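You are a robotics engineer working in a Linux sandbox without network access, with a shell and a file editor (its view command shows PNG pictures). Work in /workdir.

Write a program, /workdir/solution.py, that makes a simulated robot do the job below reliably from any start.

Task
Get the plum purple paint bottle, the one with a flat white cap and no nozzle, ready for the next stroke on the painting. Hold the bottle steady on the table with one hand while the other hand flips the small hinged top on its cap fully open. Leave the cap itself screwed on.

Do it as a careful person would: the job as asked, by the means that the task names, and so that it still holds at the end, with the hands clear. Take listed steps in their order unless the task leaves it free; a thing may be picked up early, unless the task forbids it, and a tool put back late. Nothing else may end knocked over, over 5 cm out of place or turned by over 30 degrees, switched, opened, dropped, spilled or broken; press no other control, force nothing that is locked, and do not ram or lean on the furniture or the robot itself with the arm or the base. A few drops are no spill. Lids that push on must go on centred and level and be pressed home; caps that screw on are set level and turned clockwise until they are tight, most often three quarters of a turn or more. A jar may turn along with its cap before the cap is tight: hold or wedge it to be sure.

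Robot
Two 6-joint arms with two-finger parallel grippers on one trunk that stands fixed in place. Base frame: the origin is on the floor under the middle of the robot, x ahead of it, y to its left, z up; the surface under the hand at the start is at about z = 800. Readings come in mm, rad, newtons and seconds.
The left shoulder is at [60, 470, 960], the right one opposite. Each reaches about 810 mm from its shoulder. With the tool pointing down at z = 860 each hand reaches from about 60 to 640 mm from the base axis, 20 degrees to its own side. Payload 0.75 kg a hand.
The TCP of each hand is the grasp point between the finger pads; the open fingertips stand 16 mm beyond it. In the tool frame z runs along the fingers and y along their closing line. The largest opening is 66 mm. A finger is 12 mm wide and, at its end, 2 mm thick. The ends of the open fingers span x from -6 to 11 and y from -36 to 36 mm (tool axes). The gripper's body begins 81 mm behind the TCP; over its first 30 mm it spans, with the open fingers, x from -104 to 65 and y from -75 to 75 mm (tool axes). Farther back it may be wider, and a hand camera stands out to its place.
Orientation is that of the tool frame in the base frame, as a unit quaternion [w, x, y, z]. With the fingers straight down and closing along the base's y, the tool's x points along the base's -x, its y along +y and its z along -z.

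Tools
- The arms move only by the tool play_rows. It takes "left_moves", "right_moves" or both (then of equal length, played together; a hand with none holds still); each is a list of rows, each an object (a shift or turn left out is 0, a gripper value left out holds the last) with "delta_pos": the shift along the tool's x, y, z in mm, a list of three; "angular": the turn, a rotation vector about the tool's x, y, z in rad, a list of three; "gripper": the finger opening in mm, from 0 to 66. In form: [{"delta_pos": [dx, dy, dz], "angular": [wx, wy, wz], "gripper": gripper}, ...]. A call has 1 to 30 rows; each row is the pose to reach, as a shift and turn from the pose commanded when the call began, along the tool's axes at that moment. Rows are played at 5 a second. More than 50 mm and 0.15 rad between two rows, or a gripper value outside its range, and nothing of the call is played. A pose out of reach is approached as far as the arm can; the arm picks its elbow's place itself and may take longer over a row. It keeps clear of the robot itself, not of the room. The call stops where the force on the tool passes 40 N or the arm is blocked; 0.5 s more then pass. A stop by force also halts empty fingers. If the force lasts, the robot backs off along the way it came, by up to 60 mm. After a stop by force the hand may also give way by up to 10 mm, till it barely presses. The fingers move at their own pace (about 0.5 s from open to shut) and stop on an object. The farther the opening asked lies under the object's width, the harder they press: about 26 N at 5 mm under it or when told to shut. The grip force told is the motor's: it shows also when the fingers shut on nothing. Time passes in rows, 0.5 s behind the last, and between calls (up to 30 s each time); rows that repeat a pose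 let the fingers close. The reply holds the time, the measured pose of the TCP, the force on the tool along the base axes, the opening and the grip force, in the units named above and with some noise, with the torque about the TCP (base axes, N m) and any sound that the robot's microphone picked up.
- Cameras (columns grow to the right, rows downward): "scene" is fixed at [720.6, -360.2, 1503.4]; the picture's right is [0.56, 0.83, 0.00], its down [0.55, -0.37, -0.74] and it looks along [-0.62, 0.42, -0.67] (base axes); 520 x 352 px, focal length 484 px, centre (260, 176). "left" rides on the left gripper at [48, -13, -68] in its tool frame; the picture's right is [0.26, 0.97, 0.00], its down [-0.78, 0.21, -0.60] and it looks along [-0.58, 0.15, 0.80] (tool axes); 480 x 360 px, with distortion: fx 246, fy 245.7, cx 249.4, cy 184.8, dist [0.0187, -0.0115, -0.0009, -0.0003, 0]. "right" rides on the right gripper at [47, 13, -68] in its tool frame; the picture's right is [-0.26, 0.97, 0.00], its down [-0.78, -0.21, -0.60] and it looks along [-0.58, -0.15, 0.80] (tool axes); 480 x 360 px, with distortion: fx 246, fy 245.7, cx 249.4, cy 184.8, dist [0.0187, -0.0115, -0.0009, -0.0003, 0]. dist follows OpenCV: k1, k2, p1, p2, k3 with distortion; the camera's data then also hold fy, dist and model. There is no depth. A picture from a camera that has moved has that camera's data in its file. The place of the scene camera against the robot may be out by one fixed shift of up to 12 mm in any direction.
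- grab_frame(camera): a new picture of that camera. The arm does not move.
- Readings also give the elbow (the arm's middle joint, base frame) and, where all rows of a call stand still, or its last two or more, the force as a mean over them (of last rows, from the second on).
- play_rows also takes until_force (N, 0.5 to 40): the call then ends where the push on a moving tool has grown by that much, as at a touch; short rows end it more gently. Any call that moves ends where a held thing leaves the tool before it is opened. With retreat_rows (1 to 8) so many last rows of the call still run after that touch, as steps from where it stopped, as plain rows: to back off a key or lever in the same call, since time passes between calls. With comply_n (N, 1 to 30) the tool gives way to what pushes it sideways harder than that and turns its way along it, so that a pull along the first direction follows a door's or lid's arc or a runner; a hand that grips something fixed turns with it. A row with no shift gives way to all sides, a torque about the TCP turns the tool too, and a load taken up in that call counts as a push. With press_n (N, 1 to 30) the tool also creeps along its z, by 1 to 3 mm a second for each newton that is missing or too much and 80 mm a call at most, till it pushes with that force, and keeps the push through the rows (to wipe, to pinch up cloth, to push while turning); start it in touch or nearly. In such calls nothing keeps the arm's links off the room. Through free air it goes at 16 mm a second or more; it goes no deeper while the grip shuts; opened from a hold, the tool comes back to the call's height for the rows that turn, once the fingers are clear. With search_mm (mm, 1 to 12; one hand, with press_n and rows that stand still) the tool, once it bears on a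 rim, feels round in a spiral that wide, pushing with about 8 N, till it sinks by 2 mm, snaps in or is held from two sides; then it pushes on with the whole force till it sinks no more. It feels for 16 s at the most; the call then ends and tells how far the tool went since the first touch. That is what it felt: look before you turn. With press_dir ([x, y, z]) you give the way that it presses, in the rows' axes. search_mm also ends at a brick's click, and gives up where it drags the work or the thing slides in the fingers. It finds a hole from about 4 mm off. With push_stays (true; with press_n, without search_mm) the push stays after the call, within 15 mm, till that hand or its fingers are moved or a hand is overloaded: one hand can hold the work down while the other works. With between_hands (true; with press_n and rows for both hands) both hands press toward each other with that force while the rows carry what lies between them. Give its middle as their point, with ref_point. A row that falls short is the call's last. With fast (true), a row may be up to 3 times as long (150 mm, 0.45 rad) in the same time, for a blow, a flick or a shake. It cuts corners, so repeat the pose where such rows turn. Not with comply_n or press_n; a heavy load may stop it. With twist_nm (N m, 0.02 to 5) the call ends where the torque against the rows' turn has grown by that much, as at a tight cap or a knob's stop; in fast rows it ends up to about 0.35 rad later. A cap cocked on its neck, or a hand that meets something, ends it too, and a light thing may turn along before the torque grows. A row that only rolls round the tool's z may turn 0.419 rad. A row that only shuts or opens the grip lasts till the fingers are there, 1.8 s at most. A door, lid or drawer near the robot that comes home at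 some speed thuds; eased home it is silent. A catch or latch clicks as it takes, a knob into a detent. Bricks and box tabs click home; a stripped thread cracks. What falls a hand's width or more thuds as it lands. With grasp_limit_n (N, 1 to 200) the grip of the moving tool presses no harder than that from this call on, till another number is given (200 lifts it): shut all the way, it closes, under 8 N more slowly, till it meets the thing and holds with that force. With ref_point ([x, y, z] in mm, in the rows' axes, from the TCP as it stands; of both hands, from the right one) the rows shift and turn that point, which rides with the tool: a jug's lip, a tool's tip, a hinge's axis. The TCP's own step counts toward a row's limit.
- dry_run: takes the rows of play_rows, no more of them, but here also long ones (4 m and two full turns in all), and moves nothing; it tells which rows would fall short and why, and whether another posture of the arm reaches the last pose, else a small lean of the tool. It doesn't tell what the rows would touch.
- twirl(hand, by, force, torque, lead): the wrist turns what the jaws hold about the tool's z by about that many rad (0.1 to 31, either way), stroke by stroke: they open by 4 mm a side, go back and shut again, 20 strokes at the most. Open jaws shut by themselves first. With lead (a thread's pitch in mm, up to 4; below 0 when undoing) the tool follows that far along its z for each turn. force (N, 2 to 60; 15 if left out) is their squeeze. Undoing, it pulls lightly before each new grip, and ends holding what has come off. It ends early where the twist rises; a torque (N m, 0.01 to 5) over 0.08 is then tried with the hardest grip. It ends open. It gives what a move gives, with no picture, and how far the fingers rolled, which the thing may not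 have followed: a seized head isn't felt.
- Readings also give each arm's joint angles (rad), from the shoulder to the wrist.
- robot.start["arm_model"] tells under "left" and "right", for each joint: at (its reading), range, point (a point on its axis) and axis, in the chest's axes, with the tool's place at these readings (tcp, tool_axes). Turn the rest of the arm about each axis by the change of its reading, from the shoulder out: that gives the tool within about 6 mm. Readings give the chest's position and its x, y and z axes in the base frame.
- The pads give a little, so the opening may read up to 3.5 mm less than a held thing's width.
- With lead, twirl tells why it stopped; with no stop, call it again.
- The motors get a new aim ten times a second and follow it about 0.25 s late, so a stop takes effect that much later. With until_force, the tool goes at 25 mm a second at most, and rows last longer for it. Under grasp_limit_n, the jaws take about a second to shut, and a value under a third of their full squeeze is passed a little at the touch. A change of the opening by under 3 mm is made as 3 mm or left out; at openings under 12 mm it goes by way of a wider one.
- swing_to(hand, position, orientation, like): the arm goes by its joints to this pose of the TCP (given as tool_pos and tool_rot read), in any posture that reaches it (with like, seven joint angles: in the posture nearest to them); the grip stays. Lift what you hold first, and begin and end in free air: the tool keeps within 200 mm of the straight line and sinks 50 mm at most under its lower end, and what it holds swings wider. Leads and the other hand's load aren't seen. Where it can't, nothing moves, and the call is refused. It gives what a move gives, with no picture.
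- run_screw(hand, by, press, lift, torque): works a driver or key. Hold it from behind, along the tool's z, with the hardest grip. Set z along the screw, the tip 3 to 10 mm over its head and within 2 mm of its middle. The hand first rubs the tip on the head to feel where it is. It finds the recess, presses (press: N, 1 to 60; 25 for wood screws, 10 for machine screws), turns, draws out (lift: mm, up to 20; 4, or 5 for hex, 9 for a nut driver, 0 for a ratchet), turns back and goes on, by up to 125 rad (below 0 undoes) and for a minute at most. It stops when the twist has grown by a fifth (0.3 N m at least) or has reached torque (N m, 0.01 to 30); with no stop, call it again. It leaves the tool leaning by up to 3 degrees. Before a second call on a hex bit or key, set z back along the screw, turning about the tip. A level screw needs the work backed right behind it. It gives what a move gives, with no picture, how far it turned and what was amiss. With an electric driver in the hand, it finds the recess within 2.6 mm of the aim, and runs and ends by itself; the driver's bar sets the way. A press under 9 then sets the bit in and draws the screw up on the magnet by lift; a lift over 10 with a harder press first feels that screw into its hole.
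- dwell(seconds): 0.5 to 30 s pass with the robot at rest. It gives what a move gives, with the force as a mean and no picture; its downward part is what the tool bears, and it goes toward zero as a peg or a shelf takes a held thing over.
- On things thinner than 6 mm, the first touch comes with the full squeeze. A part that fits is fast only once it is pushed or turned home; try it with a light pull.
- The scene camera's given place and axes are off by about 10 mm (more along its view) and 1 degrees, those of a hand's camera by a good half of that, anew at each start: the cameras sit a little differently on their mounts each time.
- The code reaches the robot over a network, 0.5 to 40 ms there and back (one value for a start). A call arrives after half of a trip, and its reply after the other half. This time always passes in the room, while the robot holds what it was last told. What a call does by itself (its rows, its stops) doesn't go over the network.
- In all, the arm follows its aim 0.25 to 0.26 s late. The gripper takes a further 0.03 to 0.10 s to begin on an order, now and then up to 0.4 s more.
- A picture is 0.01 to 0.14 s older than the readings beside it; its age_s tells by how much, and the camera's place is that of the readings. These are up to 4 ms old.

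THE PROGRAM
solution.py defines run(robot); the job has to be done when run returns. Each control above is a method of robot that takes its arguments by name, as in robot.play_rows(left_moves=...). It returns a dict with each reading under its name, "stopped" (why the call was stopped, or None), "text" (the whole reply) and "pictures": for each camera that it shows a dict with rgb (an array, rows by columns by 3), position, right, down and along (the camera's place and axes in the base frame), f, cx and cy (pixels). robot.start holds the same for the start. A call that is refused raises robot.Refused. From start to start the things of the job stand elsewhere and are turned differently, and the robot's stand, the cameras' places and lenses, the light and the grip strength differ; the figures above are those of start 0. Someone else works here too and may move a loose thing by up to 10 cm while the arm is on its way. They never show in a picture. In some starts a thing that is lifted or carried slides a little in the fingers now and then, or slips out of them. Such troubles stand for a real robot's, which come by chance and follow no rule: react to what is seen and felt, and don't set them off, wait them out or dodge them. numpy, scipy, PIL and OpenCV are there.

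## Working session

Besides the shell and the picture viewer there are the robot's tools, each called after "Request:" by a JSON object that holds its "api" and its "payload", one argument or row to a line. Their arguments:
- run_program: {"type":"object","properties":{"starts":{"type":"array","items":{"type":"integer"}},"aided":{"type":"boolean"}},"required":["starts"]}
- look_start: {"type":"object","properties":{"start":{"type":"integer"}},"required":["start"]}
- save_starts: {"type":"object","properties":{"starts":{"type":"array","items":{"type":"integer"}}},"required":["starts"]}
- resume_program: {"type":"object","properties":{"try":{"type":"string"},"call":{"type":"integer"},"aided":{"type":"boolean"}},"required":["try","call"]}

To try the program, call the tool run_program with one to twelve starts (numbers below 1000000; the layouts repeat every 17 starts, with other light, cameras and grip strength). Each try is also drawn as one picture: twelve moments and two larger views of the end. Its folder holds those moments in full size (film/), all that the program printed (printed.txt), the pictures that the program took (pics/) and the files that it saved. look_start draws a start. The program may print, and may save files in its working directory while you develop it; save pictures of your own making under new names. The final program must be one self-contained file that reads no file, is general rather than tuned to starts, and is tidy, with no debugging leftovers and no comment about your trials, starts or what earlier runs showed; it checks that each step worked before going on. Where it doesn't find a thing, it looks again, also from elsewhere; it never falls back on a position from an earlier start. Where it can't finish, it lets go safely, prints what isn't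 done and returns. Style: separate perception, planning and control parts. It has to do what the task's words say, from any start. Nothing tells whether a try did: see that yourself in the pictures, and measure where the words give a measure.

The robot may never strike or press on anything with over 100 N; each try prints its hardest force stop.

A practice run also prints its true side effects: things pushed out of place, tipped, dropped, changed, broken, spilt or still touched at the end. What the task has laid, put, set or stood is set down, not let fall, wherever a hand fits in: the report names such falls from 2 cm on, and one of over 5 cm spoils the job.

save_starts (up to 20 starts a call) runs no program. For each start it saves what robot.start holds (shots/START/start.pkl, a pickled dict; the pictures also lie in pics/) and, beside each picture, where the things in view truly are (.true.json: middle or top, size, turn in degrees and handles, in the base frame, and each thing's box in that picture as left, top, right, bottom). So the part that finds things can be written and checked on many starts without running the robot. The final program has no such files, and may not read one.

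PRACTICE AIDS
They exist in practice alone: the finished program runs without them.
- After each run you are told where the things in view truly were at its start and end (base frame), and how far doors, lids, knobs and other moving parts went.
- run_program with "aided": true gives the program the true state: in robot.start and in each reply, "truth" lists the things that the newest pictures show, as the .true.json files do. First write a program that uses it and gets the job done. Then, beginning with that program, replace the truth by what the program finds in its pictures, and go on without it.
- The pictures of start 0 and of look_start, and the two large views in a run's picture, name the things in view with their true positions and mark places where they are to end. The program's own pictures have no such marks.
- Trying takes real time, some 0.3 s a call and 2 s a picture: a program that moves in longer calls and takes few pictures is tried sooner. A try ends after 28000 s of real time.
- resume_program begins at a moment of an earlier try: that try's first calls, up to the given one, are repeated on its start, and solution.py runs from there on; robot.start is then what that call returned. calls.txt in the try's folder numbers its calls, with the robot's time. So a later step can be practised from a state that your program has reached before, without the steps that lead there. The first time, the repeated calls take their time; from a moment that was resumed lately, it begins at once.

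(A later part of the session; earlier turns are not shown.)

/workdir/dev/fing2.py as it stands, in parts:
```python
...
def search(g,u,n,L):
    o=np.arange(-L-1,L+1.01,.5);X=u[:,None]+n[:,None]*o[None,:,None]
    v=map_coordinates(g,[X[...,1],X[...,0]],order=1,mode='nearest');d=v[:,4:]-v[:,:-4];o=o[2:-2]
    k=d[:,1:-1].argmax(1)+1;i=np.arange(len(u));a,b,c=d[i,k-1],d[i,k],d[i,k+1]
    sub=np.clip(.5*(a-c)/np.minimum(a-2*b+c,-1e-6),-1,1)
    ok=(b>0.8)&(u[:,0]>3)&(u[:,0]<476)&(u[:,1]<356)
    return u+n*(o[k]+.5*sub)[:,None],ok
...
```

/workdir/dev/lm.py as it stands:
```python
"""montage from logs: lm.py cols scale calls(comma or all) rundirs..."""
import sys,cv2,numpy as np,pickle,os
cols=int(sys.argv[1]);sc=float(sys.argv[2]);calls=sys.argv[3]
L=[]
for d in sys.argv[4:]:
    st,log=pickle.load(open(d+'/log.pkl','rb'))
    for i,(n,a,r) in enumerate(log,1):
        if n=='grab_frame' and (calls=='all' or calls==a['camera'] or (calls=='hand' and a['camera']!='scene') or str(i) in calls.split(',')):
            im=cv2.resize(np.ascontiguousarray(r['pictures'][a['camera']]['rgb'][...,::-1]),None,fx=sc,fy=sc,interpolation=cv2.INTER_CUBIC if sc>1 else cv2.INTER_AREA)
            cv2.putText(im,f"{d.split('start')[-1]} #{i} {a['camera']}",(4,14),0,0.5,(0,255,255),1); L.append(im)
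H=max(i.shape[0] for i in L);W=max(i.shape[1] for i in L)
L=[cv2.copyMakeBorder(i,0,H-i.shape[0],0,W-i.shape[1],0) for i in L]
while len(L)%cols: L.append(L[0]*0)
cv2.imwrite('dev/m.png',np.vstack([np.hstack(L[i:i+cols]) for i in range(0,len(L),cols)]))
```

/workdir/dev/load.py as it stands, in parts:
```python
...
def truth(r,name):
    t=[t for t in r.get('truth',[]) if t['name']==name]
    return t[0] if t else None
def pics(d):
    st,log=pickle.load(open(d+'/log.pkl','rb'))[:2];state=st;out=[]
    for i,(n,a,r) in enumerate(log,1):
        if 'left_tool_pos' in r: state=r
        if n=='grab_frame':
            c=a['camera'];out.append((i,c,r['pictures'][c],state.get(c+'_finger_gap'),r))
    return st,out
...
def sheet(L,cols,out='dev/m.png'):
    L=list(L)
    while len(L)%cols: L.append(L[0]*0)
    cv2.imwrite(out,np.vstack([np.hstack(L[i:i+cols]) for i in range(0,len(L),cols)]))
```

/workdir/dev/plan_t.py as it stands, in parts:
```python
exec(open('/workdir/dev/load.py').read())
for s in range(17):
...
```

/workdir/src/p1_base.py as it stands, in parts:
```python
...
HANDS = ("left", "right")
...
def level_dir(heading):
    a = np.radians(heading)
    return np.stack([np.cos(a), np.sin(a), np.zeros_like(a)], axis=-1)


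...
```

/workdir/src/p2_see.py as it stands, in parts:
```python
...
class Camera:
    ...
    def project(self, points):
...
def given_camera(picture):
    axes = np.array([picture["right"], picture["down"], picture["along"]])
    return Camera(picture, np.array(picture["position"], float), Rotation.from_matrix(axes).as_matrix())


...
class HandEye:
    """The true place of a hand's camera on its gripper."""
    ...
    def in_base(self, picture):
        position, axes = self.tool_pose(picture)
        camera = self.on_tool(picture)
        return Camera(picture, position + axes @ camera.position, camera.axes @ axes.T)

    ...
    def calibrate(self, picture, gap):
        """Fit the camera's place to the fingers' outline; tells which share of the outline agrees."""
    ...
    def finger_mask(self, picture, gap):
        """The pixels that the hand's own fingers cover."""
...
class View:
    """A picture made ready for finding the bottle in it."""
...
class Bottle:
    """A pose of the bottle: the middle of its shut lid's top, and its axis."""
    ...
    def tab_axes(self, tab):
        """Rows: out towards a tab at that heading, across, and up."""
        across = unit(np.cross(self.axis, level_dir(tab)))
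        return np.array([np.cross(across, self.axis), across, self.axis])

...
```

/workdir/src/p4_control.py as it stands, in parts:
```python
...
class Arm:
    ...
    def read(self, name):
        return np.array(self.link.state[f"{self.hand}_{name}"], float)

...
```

```bash
cd /workdir && for d in runs/009_start5 runs/010_start13 runs/010_start16 runs/009_start7; do echo $d; awk '/ grip /{p=1} / out /{p=0} p' $d/notes.txt | grep -E "flip|TRUE|nail" | tail -n +6 | cut -c1-150 | sed 's/gap 66.0 0..//'; done; python dev/lm.py 5 0.7 42,44,46,48,50,52,54,56,58 runs/009_start5
```

```text
runs/009_start5
36 nail [ 22.8   0.9 -11.9]
37 flip r [458.   51.  997.4] err [ 1.  -1.1  0.3] F [-13.3, -16.7, 4.4] gap 65.9 0.0 lag [  5  -3   0 -14   6   1  -9]  
37 nail (12.0, -12.0) [ 12.6   1.1 -11.6] -15.89
38    TRUE lid -0.0 ([459.0, 75.0, 880.0], -22.0, 1) ([459.0, 76.0, 957.0], -22.0)
39 flip r [ 457.9   50.9 1000.8] err [ 0.4 -0.8 -5.3] F [1.8, -0.9, -9.7] gap 65.9 0.0 lag [  4 -50   0 -18  -4  -3   6]  
39 nail (12.0, -3.0) [12.8  0.8 -8.3] -9.25
40    TRUE lid -0.0 ([459.0, 75.0, 880.0], -22.0, 0) ([459.0, 75.0, 957.0], -22.0)
41 flip r [ 459.    52.7 1007. ] err [ 0.3 -0.4 -7.1] F [0.7, -1.2, -10.2] gap 65.9 0.0 lag [  3 -52   0 -17   2   0  -4]  
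41 nail (10.0, 5.0) [10.8  0.5 -2.2] 3.4
42    TRUE lid 8.7 ([459.0, 75.0, 880.0], -22.0, 0) ([459.0, 76.0, 957.0], -22.0)
43 flip r [ 460.9   57.5 1024.2] err [-0.5 -0.9  4. ] F [-0.3, -1.2, -8.4] gap 65.9 0.0 lag [  3 -45   0 -16   3   1  -6]  
43 nail (4.0, 11.0) [ 4.7 -0.6 15. ] 43.03
44    TRUE lid 40.9 ([459.0, 75.0, 880.0], -23.0, 0) ([459.0, 75.0, 957.0], -23.0)
45 flip r [ 466.2   66.7 1031.8] err [ 0.6 -0.7  9.4] F [-13.7, -16.2, 4.6] gap 65.3 0.1 lag [ 4  7  0 -9  0 -1 -7]  
45 nail (-6.0, 13.0) [-6.3  0.1 22.5] 71.14
46    TRUE lid 59.7 ([459.0, 76.0, 880.0], -22.0, 1) ([460.0, 77.0, 957.0], -22.0)
47 flip r [ 469.5   76.2 1034.3] err [-0.1 -0.4 11.7] F [-11.2, -13.9, 7.9] gap 64.6 0.1 lag [  6  17   0  -7 -13  -7   1]  
47 nail (-16.0, 13.0) [-16.7  -0.8  24.8] 92.73
48    TRUE lid 79.6 ([459.0, 76.0, 880.0], -22.0, 1) ([460.0, 77.0, 957.0], -22.0)
49 flip r [ 474.2   83.8 1033.4] err [ 0.6 -1.9 10.6] F [-10.6, -17.7, 11.2] gap 64.0 0.0 lag [  8  30   0  -9 -19  -7  17]  
49 nail (-26.0, 13.0) [-25.3   1.1  23.8] 110.04
50    TRUE lid 81.6 ([461.0, 78.0, 881.0], -23.0, 3) ([464.0, 82.0, 957.0], -23.0)
51 flip r [ 475.    93.5 1015.8] err [-1.   2.2 -6.2] F [-11.7, -16.4, 8.6] gap 64.6 0.0 lag [  3  17   0  -8 -23   0  22]  
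51 nail (-32, 12) [-33.3  -1.3   5.7] 152.54
52    TRUE lid 130.0 ([459.0, 77.0, 881.0], -23.0, 2) ([460.0, 80.0, 957.0], -23.0)
runs/010_start13
35 nail [ 22.9  -0.1 -10.7]
36 flip l [ 445.   -74.2 1009.7] err [ 3.6  1.8 -1.2] F [25.8, -18.9, -3.0]  lag [  7 -51   0  -1   5  -1   5]  
36 nail (12.0, -12.0) [ 16.    0.2 -12.9] -16.44
37    TRUE lid -0.0 ([413.0, -93.0, 880.0], 118.0, 0) ([413.0, -93.0, 957.0], 118.0)
38 flip l [ 444.4  -74.8 1018.1] err [ 2.7  0.6 -1.8] F [0.8, 0.7, -9.2]  lag [  4 -53   0 -15   8   8  -1]  
38 nail (12.0, -3.0) [15.  -0.5 -4.7] -1.91
39    TRUE lid 1.0 ([413.0, -93.0, 880.0], 118.0, 0) ([412.0, -93.0, 957.0], 118.0)
40 flip l [ 443.8  -74.1 1020.9] err [ 3.5  1.7 -7.1] F [5.2, -4.2, -8.6]  lag [  8 -61   0  -2   8   1   4]  
40 nail (10.0, 5.0) [14.3  0.5 -1.8] 3.64
41    TRUE lid 6.0 ([412.0, -93.0, 880.0], 118.0, 1) ([411.0, -92.0, 957.0], 118.0)
42 flip l [ 437.5  -77.5 1037.7] err [2.2 0.7 3.3] F [22.2, -15.6, -0.4] gap 65.9 0.0 lag [  5 -47   0  -1   3  -1   3]  
42 nail (4.0, 11.0) [ 5.9 -0.8 14.5] 40.66
43    TRUE lid 38.4 ([412.0, -93.0, 880.0], 118.0, 0) ([412.0, -94.0, 957.0], 118.0)
44 flip l [ 430.6  -80.7 1043.7] err [4.1 2.1 6.6] F [24.0, -17.6, 2.0] gap 65.8 0.1 lag [  8 -42   0   1   1  -1  -1]  
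44 nail (-6.0, 13.0) [-2.  -0.8 19.9] 60.65
45    TRUE lid 55.7 ([412.0, -93.0, 880.0], 118.0, 0) ([412.0, -94.0, 957.0], 118.0)
46 flip l [ 414.5  -88.7 1048.1] err [-3.2 -1.3 10.4] F [19.0, -17.1, 4.8] gap 65.2 0.1 lag [  2 -28   0  -2  -6   2  -3]  
46 nail (-16.0, 13.0) [-20.1  -0.6  23.1] 100.22
47    TRUE lid 89.2 ([412.0, -94.0, 880.0], 118.0, 0) ([412.0, -94.0, 957.0], 118.0)
48 flip l [ 404.6  -93.2 1041.2] err [-4.3 -1.1  2.8] F [11.1, -9.8, 2.9]  lag [ -3 -22   0   0   1  -3  -1]  
48 nail (-26.0, 13.0) [-30.2   1.   15.5] 127.8
49    TRUE lid 130.0 ([413.0, -93.0, 880.0], 118.0, 0) ([412.0, -94.0, 957.0], 118.0)
50 flip l [ 405.6  -93.3 1035.2] err [ 2.1  1.7 -2.6] F [13.7, -11.3, 2.7]  lag [  2 -26   0   0  15  -3  -9]  
50 nail (-32, 12) [-29.1   0.9   9.6] 136.15
51    TRUE lid 130.0 ([413.0, -93.0, 880.0], 118.0, 0) ([412.0, -94.0, 957.0], 118.0)
runs/010_start16
32 nail [ 23.2   0.1 -12.5]
33 flip r [430.9 -42.9 985.4] err [ 2.  -1.4 -0.2] F [-11.1, -14.0, 3.4] gap 65.9 0.1 lag [  8  -2   0 -15   3   0   0]  
33 nail (12.0, -12.0) [ 12.7   2.4 -12.2] -16.97
34    TRUE lid -0.0 ([432.0, -24.0, 881.0], -19.0, 1) ([433.0, -22.0, 957.0], -19.0)
35 flip r [430.1 -42.4 986.1] err [ 1.2 -1.3 -8.4] F [0.3, -1.8, -11.5] gap 65.9 0.2 lag [  7 -47   0 -19  -1  -2   8]  
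35 nail (12.0, -3.0) [ 13.1   1.3 -11.6] -15.63
36    TRUE lid -0.0 ([432.0, -24.0, 881.0], -19.0, 1) ([433.0, -22.0, 957.0], -19.0)
37 flip r [430.5 -40.3 990. ] err [  0.9  -1.4 -12.5] F [1.3, -2.6, -13.0] gap 65.9 0.0 lag [  5 -50   0 -20   7 -10   3]  
37 nail (10.0, 5.0) [11.5  1.  -7.7] -8.58
38    TRUE lid -0.0 ([433.0, -23.0, 881.0], -19.0, 2) ([434.0, -21.0, 957.0], -19.0)
39 flip r [ 429.3  -30.3 1005.3] err [-2.4  2.8 -2.9] F [1.0, -0.1, -8.9] gap 65.9 0.0 lag [  0 -43   0 -15  -1  -8   4]  
39 nail (4.0, 11.0) [ 2.2 -3.5  8.2] 34.21
40    TRUE lid 29.7 ([433.0, -23.0, 881.0], -19.0, 3) ([431.0, -19.0, 957.0], -19.0)
41 flip r [ 434.3  -23.8 1008.9] err [-0.9 -0.2 -1. ] F [-10.0, -10.1, 0.9] gap 65.9 0.0 lag [  4  -2   0 -20  -5   6  13]  
41 nail (-6.0, 13.0) [-5.6 -0.7 12. ] 58.22
42    TRUE lid 49.2 ([433.0, -23.0, 881.0], -19.0, 3) ([431.0, -19.0, 957.0], -19.0)
43 flip r [ 439.1  -14.7 1010. ] err [ 0.4 -0.4  0.5] F [-11.0, -10.7, 0.7] gap 65.9 0.1 lag [  5  -1   0 -19  -4   5  11]  
43 nail (-16.0, 13.0) [-15.7   0.6  13.5] 91.38
44    TRUE lid 78.0 ([433.0, -23.0, 881.0], -19.0, 3) ([431.0, -19.0, 957.0], -19.0)
45 flip r [ 442.5   -4.5 1009.6] err [0.3 0.4 0.5] F [-10.6, -11.5, 0.2] gap 65.9 0.2 lag [  4  -1   0 -17  -1   1   5]  
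45 nail (-26.0, 13.0) [-26.5   0.2  13.5] 123.01
46    TRUE lid 116.3 ([433.0, -23.0, 881.0], -19.0, 3) ([431.0, -20.0, 957.0], -19.0)
47 flip r [ 445.     0.3 1008.8] err [ 0.7 -0.4  0.9] F [-11.6, -14.3, 1.0] gap 65.9 0.0 lag [  5   0   0 -17   2  -2   3]  
47 nail (-32, 12) [-31.9   0.8  12.9] 134.96
48    TRUE lid 130.0 ([433.0, -23.0, 881.0], -19.0, 3) ([432.0, -19.0, 957.0], -19.0)
49 flip r [ 446.4    2.6 1009.2] err [ 1.  -0.9  1.4] F [-13.2, -14.6, 1.8] gap 65.9 0.0 lag [  7   1   0 -16  15  -3 -10]  
49 nail (-35, 12) [-34.5   1.3  13.4] 138.33
50    TRUE lid 130.0 ([434.0, -22.0, 881.0], -19.0, 3) ([433.0, -18.0, 957.0], -19.0)
runs/009_start7
35 nail [ 23.4   0.5 -13.3]
36 flip l [525.4  22.6 976.2] err [ 2.8  3.5 -2.7] F [26.4, -10.8, -4.6]  lag [ 10 -50   0  -1   6  -3   8]  
36 nail (12.0, -12.0) [ 15.8   2.  -15. ] -19.97
37    TRUE lid -0.0 ([510.0, 17.0, 880.0], 111.0, 0) ([510.0, 17.0, 956.0], 111.0)
38 flip l [526.5  20.9 981.5] err [ 4.   2.5 -6.4] F [1.3, 1.3, -10.2]  lag [  8 -57   0 -19   6   2   3]  
38 nail (12.0, -3.0) [16.4  0.5 -9.6] -10.6
39    TRUE lid -0.0 ([510.0, 17.0, 880.0], 111.0, 0) ([510.0, 17.0, 957.0], 111.0)
40 flip l [525.4  22.2 981.8] err [  4.9   5.2 -14. ] F [10.3, -3.0, -10.3]  lag [ 13 -66   0  -3  15   6   7]  
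40 nail (10.0, 5.0) [15.7  2.6 -9.4] -10.42
41    TRUE lid -0.0 ([510.0, 17.0, 880.0], 111.0, 0) ([509.0, 17.0, 957.0], 111.0)
42 flip l [515.3  14.9 998.6] err [ 0.4  0.8 -2.9] F [25.6, -13.5, -3.2]  lag [  3 -49   0   0  10  -1  -1]  
42 nail (4.0, 11.0) [4.5 0.6 8. ] 30.69
43    TRUE lid 36.9 ([510.0, 17.0, 880.0], 111.0, 0) ([510.0, 17.0, 957.0], 111.0)
44 flip l [ 506.5   10.7 1001.7] err [ 0.8  0.7 -1.3] F [24.9, -12.3, -4.4]  lag [  4 -50   0   4  11  -4  -4]  
44 nail (-6.0, 13.0) [-5.1  0.4 11.6] 56.45
45    TRUE lid 63.3 ([510.0, 17.0, 880.0], 111.0, 0) ([510.0, 17.0, 957.0], 111.0)
46 flip l [ 496.5    6.  1002. ] err [-0.1 -0.  -0.6] F [24.1, -12.7, -3.3]  lag [  3 -50   0   5  14  -4  -8]  
46 nail (-16.0, 13.0) [-16.2   0.1  12.4] 93.04
47    TRUE lid 100.5 ([510.0, 17.0, 880.0], 111.0, 0) ([510.0, 17.0, 957.0], 111.0)
48 flip l [ 487.9    2.1 1002. ] err [ 0.5  0.  -0.1] F [22.9, -11.1, -2.6]  lag [  4 -52   0   8  14  -6 -11]  
48 nail (-26.0, 13.0) [-25.6  -0.1  12.9] 121.91
49    TRUE lid 130.0 ([510.0, 17.0, 880.0], 111.0, 0) ([510.0, 17.0, 957.0], 111.0)
50 flip l [ 485.7    2.4 1003. ] err [3.8 2.6 2.2] F [24.2, -11.7, -3.1] gap 65.9 0.1 lag [ 11 -49   0   6   9  -2  -3]  
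50 nail (-32, 12) [-27.2   0.7  13.9] 124.12
51    TRUE lid 130.0 ([510.0, 17.0, 880.0], 111.0, 0) ([510.0, 17.0, 957.0], 111.0)
52 flip l [ 484.3    3.2 1003.2] err [5.1 4.6 2.5] F [15.8, -6.3, -3.4] gap 65.7 0.0 lag [ 14 -45   0  -1  -2   5  12]  
52 nail (-35, 12) [-28.1   1.8  14. ] 125.77
53    TRUE lid 130.0 ([510.0, 17.0, 880.0], 111.0, 0) ([509.0, 17.0, 957.0], 111.0)
```

View /workdir/dev/m.png

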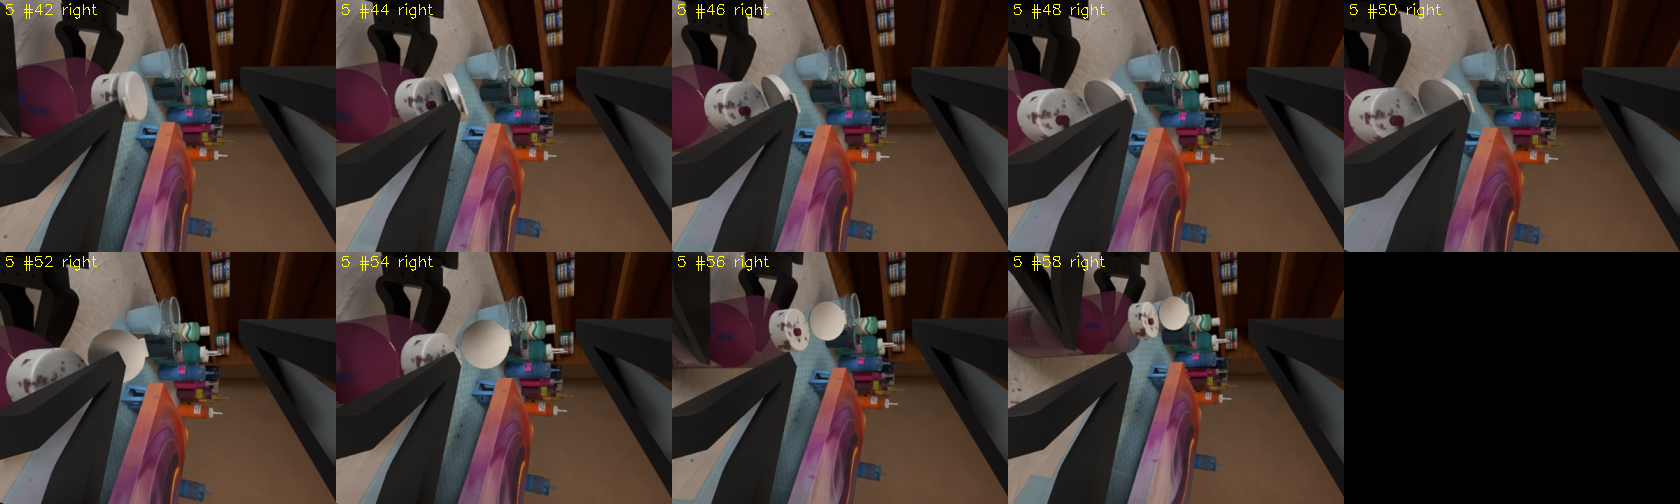

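```bash
cd /workdir && cat > dev/an3.py <<'EOF'
exec(open('/workdir/dev/load.py').read())
import re
for d in sorted(glob.glob('runs/009_*')+glob.glob('runs/010_*')):
    L=open(d+'/notes.txt').read().split('\n');ha=float(L[0].split()[3]);hand='left' if L[0].split()[1]=='right' else 'right'
    A=np.array([level_dir(ha),level_dir(ha+90)])
    def T(l):
        v=eval(l[l.index('('):].replace(') (','),('));return np.array(v[0][0]),np.array(v[1][0]),v[0][2]
    g=[i for i,l in enumerate(L) if ' grip ' in l][0]
    t0=T([l for l in L if 'TRUE' in l][0]);t1=T([l for l in L[:g] if 'TRUE' in l][-1]);t2=T([l for l in L[g:] if 'TRUE' in l][0]);t3=T([l for l in L[g:] if 'TRUE' in l][1])
    f=[i for i,l in enumerate(L) if ' flip ' in l];tt=[T(l) for l in L[f[0]:f[-1]+3] if 'TRUE' in l]
    offs=[l[l.index('['):] for l in L if 'offset' in l]
    print(d[-7:],hand[0],'pre',A@(t1[0]-t0[0]),'grip',A@(t2[0]-t0[0]),A@(t2[1]-t0[1]),t2[2],'bear',A@(t3[1]-t2[1]),'flip max',max(np.linalg.norm(t[1]-t3[1]) for t in tt).round(1),max(t[2] for t in tt),offs[-2:],re.search(r'gap [\d. ]+',L[g]).group(0))
EOF
python dev/an3.py
```

```text
start10 l pre [0. 0.] grip [-0.3  1. ] [-0.3  1. ] 0 bear [0. 0.] flip max 1.0 0 ['[-3.4 -0.3 -0.3]', '[-2.7  0.3 -2. ]'] gap 52.0 18.9 
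_start2 r pre [0. 0.] grip [-0.3  1. ] [-0.3  1. ] 0 bear [-0.6 -1.3] flip max 2.0 0 ['[-1.4  0.1 -0.2]', '[-1.2  0.7  0.1]'] gap 53.2 18.5 
_start3 l pre [0. 0.] grip [0.2 1. ] [1.2 0.7] 0 bear [0. 0.] flip max 5.8 1 ['[-7.6 -0.4 -1.6]', '[-7.6  1.  -2.9]'] gap 52.8 21.2 
_start4 l pre [0. 0.] grip [-0.3 -1. ] [-0.3 -1. ] 0 bear [0. 0.] flip max 2.2 1 ['[-3.8 -0.3 -3.1]', '[-5.  -0.7 -2.8]'] gap 52.5 19.8 
_start5 l pre [0. 0.] grip [-0.3 -1.4] [-0.3 -1.4] 0 bear [0. 0.] flip max 10.8 3 ['[-1.4  0.3  0.2]', '[ 0.4 -1.4 -0.3]'] gap 52.8 17.6 
_start6 l pre [0. 0.] grip [0. 0.] [0. 0.] 0 bear [-0.2 -1. ] flip max 1.4 0 ['[ 1.1 -0.2 -0.9]', '[ 3.6 -0.7 -1.7]'] gap 51.8 18.6 
_start7 r pre [0. 0.] grip [0. 0.] [0. 0.] 0 bear [0. 0.] flip max 1.4 0 ['[-1.5  0.  -1.4]', '[-0.8  0.4 -2.4]'] gap 51.9 16.8 
_start8 r pre [0. 0.] grip [-0.1  1. ] [-0.1  1. ] 0 bear [-0.9 -1.1] flip max 2.2 0 ['[-0.4 -0.9 -0.2]', '[ 0.6  0.2 -0.3]'] gap 53.0 20.1 
_start9 r pre [0. 0.] grip [0. 0.] [0. 0.] 0 bear [0. 0.] flip max 4.2 1 ['[ 0.9 -0.1  0.2]', '[ 0.6  0.7 -0.1]'] gap 52.8 19.0 
start11 l pre [0. 0.] grip [0. 0.] [0. 0.] 0 bear [0. 0.] flip max 5.7 2 ['[ 1.9 -0.6  2.8]', '[1.6 0.3 1.1]'] gap 53.2 19.8 
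start12 r pre [0. 0.] grip [0.4 1.3] [0.4 1.3] 0 bear [0. 0.] flip max 6.4 1 ['[-8.  -0.6 -0.4]', '[-8.   0.9 -2.1]'] gap 52.8 19.8 
start13 r pre [0. 0.] grip [-0.1  1. ] [-0.1  1. ] 0 bear [0. 0.] flip max 2.2 1 ['[-0.7  0.7 -1.4]', '[-1.2  0.1 -1.1]'] gap 53.0 18.0 
start14 l pre [0. 0.] grip [0.1 1. ] [0.1 1. ] 0 bear [0. 0.] flip max 1.4 0 ['[0.8 0.4 0. ]', '[ 2.1  1.1 -0.7]'] gap 52.8 20.2 
start15 l pre [0. 0.] grip [0.3 1. ] [0.3 1. ] 0 bear [0.3 1. ] flip max 3.0 1 ['[-0.1  0.2 -0.2]', '[ 0.3  1.2 -1.2]'] gap 52.3 19.8 
start16 l pre [0. 0.] grip [0.  1.4] [0.1 2.8] 1 bear [ 0.7 -0.7] flip max 7.6 3 ['[ 1.3 -0.   0.3]', '[ 1.3  1.3 -0.9]'] gap 52.1 19.4 
start17 l pre [0. 0.] grip [-0.8  0.6] [-0.8  0.6] 0 bear [0. 0.] flip max 3.6 1 ['[-1.3 -0.8 -0. ]', '[0.3 0.4 0.3]'] gap 52.8 19.6 
start18 r pre [0. 0.] grip [ 0.1 -2. ] [ 0.1 -2. ] 0 bear [0. 0.] flip max 1.4 0 ['[ 0.6  0.3 -0.2]', '[ 0.9 -0.1 -1.1]'] gap 52.8 19.8 
start19 r pre [0. 0.] grip [-0.3  1. ] [-0.3  1. ] 0 bear [0. 0.] flip max 1.4 0 ['[-2.9 -0.4 -1.5]', '[-2.7 -0.  -1.4]'] gap 52.9 17.9 
start20 l pre [0. 0.] grip [0.2 1. ] [0.2 1. ] 0 bear [0. 0.] flip max 4.6 1 ['[-5.3  0.1 -0.1]', '[-5.2  1.  -2.1]'] gap 53.0 19.8 
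```

```bash
cd /workdir && cat > dev/cache.py <<'EOF'
"""cache of views: (run, call, camera, kind, picture, eye error, gap, truth)"""
exec(open('/workdir/dev/load.py').read())
import re,os
out=[]
for d in sorted(sum([glob.glob(p) for p in sys.argv[2:]],[])):
    st,P=pics(d);eyes={h:HandEye(h) for h in HANDS}
    for h in HANDS: eyes[h].calibrate(st['pictures'][h],66)
    L=open(d+'/notes.txt').read().split('\n');f=L[0].split()[1];tab=float(L[0].split()[4])
    seen={};kind={};last=None
    for l in L:
        w=l.split()
        if len(w)>2 and w[1]=='see':
            v=re.findall(r'\[([^\]]*)\]',l);seen[int(w[0])]=(np.array(v[0].split(),float),np.array(v[1].split(),float),'top' in l)
        elif len(w)>2 and w[1] in('flip','out','pre','hold','grip','open','away'): last=w[1]
        if len(w)>2: kind[int(w[0])]=last
    lid=0;yaw=tab+90
    for i,c,pic,gap,r in P:
        t=truth(r,'plum flip top');b=truth(r,'plum bottle cap') or truth(r,'plum paint bottle')
        if t: lid=t['now']
        if b: yaw=b['yaw']
        out.append(dict(run=d[5:],i=i,cam=c,flipper=f,kind='top' if i in seen and seen[i][2] else kind.get(i),pic=pic,err=None if c=='scene' else eyes[c].error,gap=gap,lid=lid,tab=yaw-90,seen=seen.get(i),true=b and np.array(b['centre'])))
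pickle.dump(out,open(sys.argv[1],'wb'));print(len(out))
EOF
cat >> dev/load.py <<'EOF'
def view_of(e):
    if e['cam']=='scene': return View(given_camera(e['pic']))
    eye=HandEye(e['cam']);eye.error=e['err'];return View(eye.in_base(e['pic']),eye.finger_mask(e['pic'],e['gap']))
def seen_of(e):
    t,a,_=e['seen'];return t,np.r_[np.radians(a),1]
EOF
python dev/cache.py dev/views.pkl 'runs/007_*' 'runs/009_*' 'runs/010_*' && cat > dev/v1.py <<'EOF'
exec(open('/workdir/dev/load.py').read())
V=pickle.load(open('dev/views.pkl','rb'));L=[]
for e in V:
    if e['kind']=='top':
        v=view_of(e);b=Bottle(*seen_of(e));A=b.tab_axes(e['tab'])
        g=np.stack(np.meshgrid(np.linspace(-46,32,195),np.linspace(32,-32,160)),-1);P=b.top+np.concatenate([g,np.full(g.shape[:2]+(1,),-3.)],-1)@A
        u=v.camera.project(P).astype('float32');im=cv2.remap(np.ascontiguousarray(e['pic']['rgb'][...,::-1]),u[...,0],u[...,1],cv2.INTER_CUBIC)
        cv2.putText(im,e['run'].split('start')[1]+' #%d'%e['i'],(3,13),0,0.45,(0,255,255),1);L.append(im)
sheet(L,9)
EOF
python dev/v1.py
```

```text
697
```

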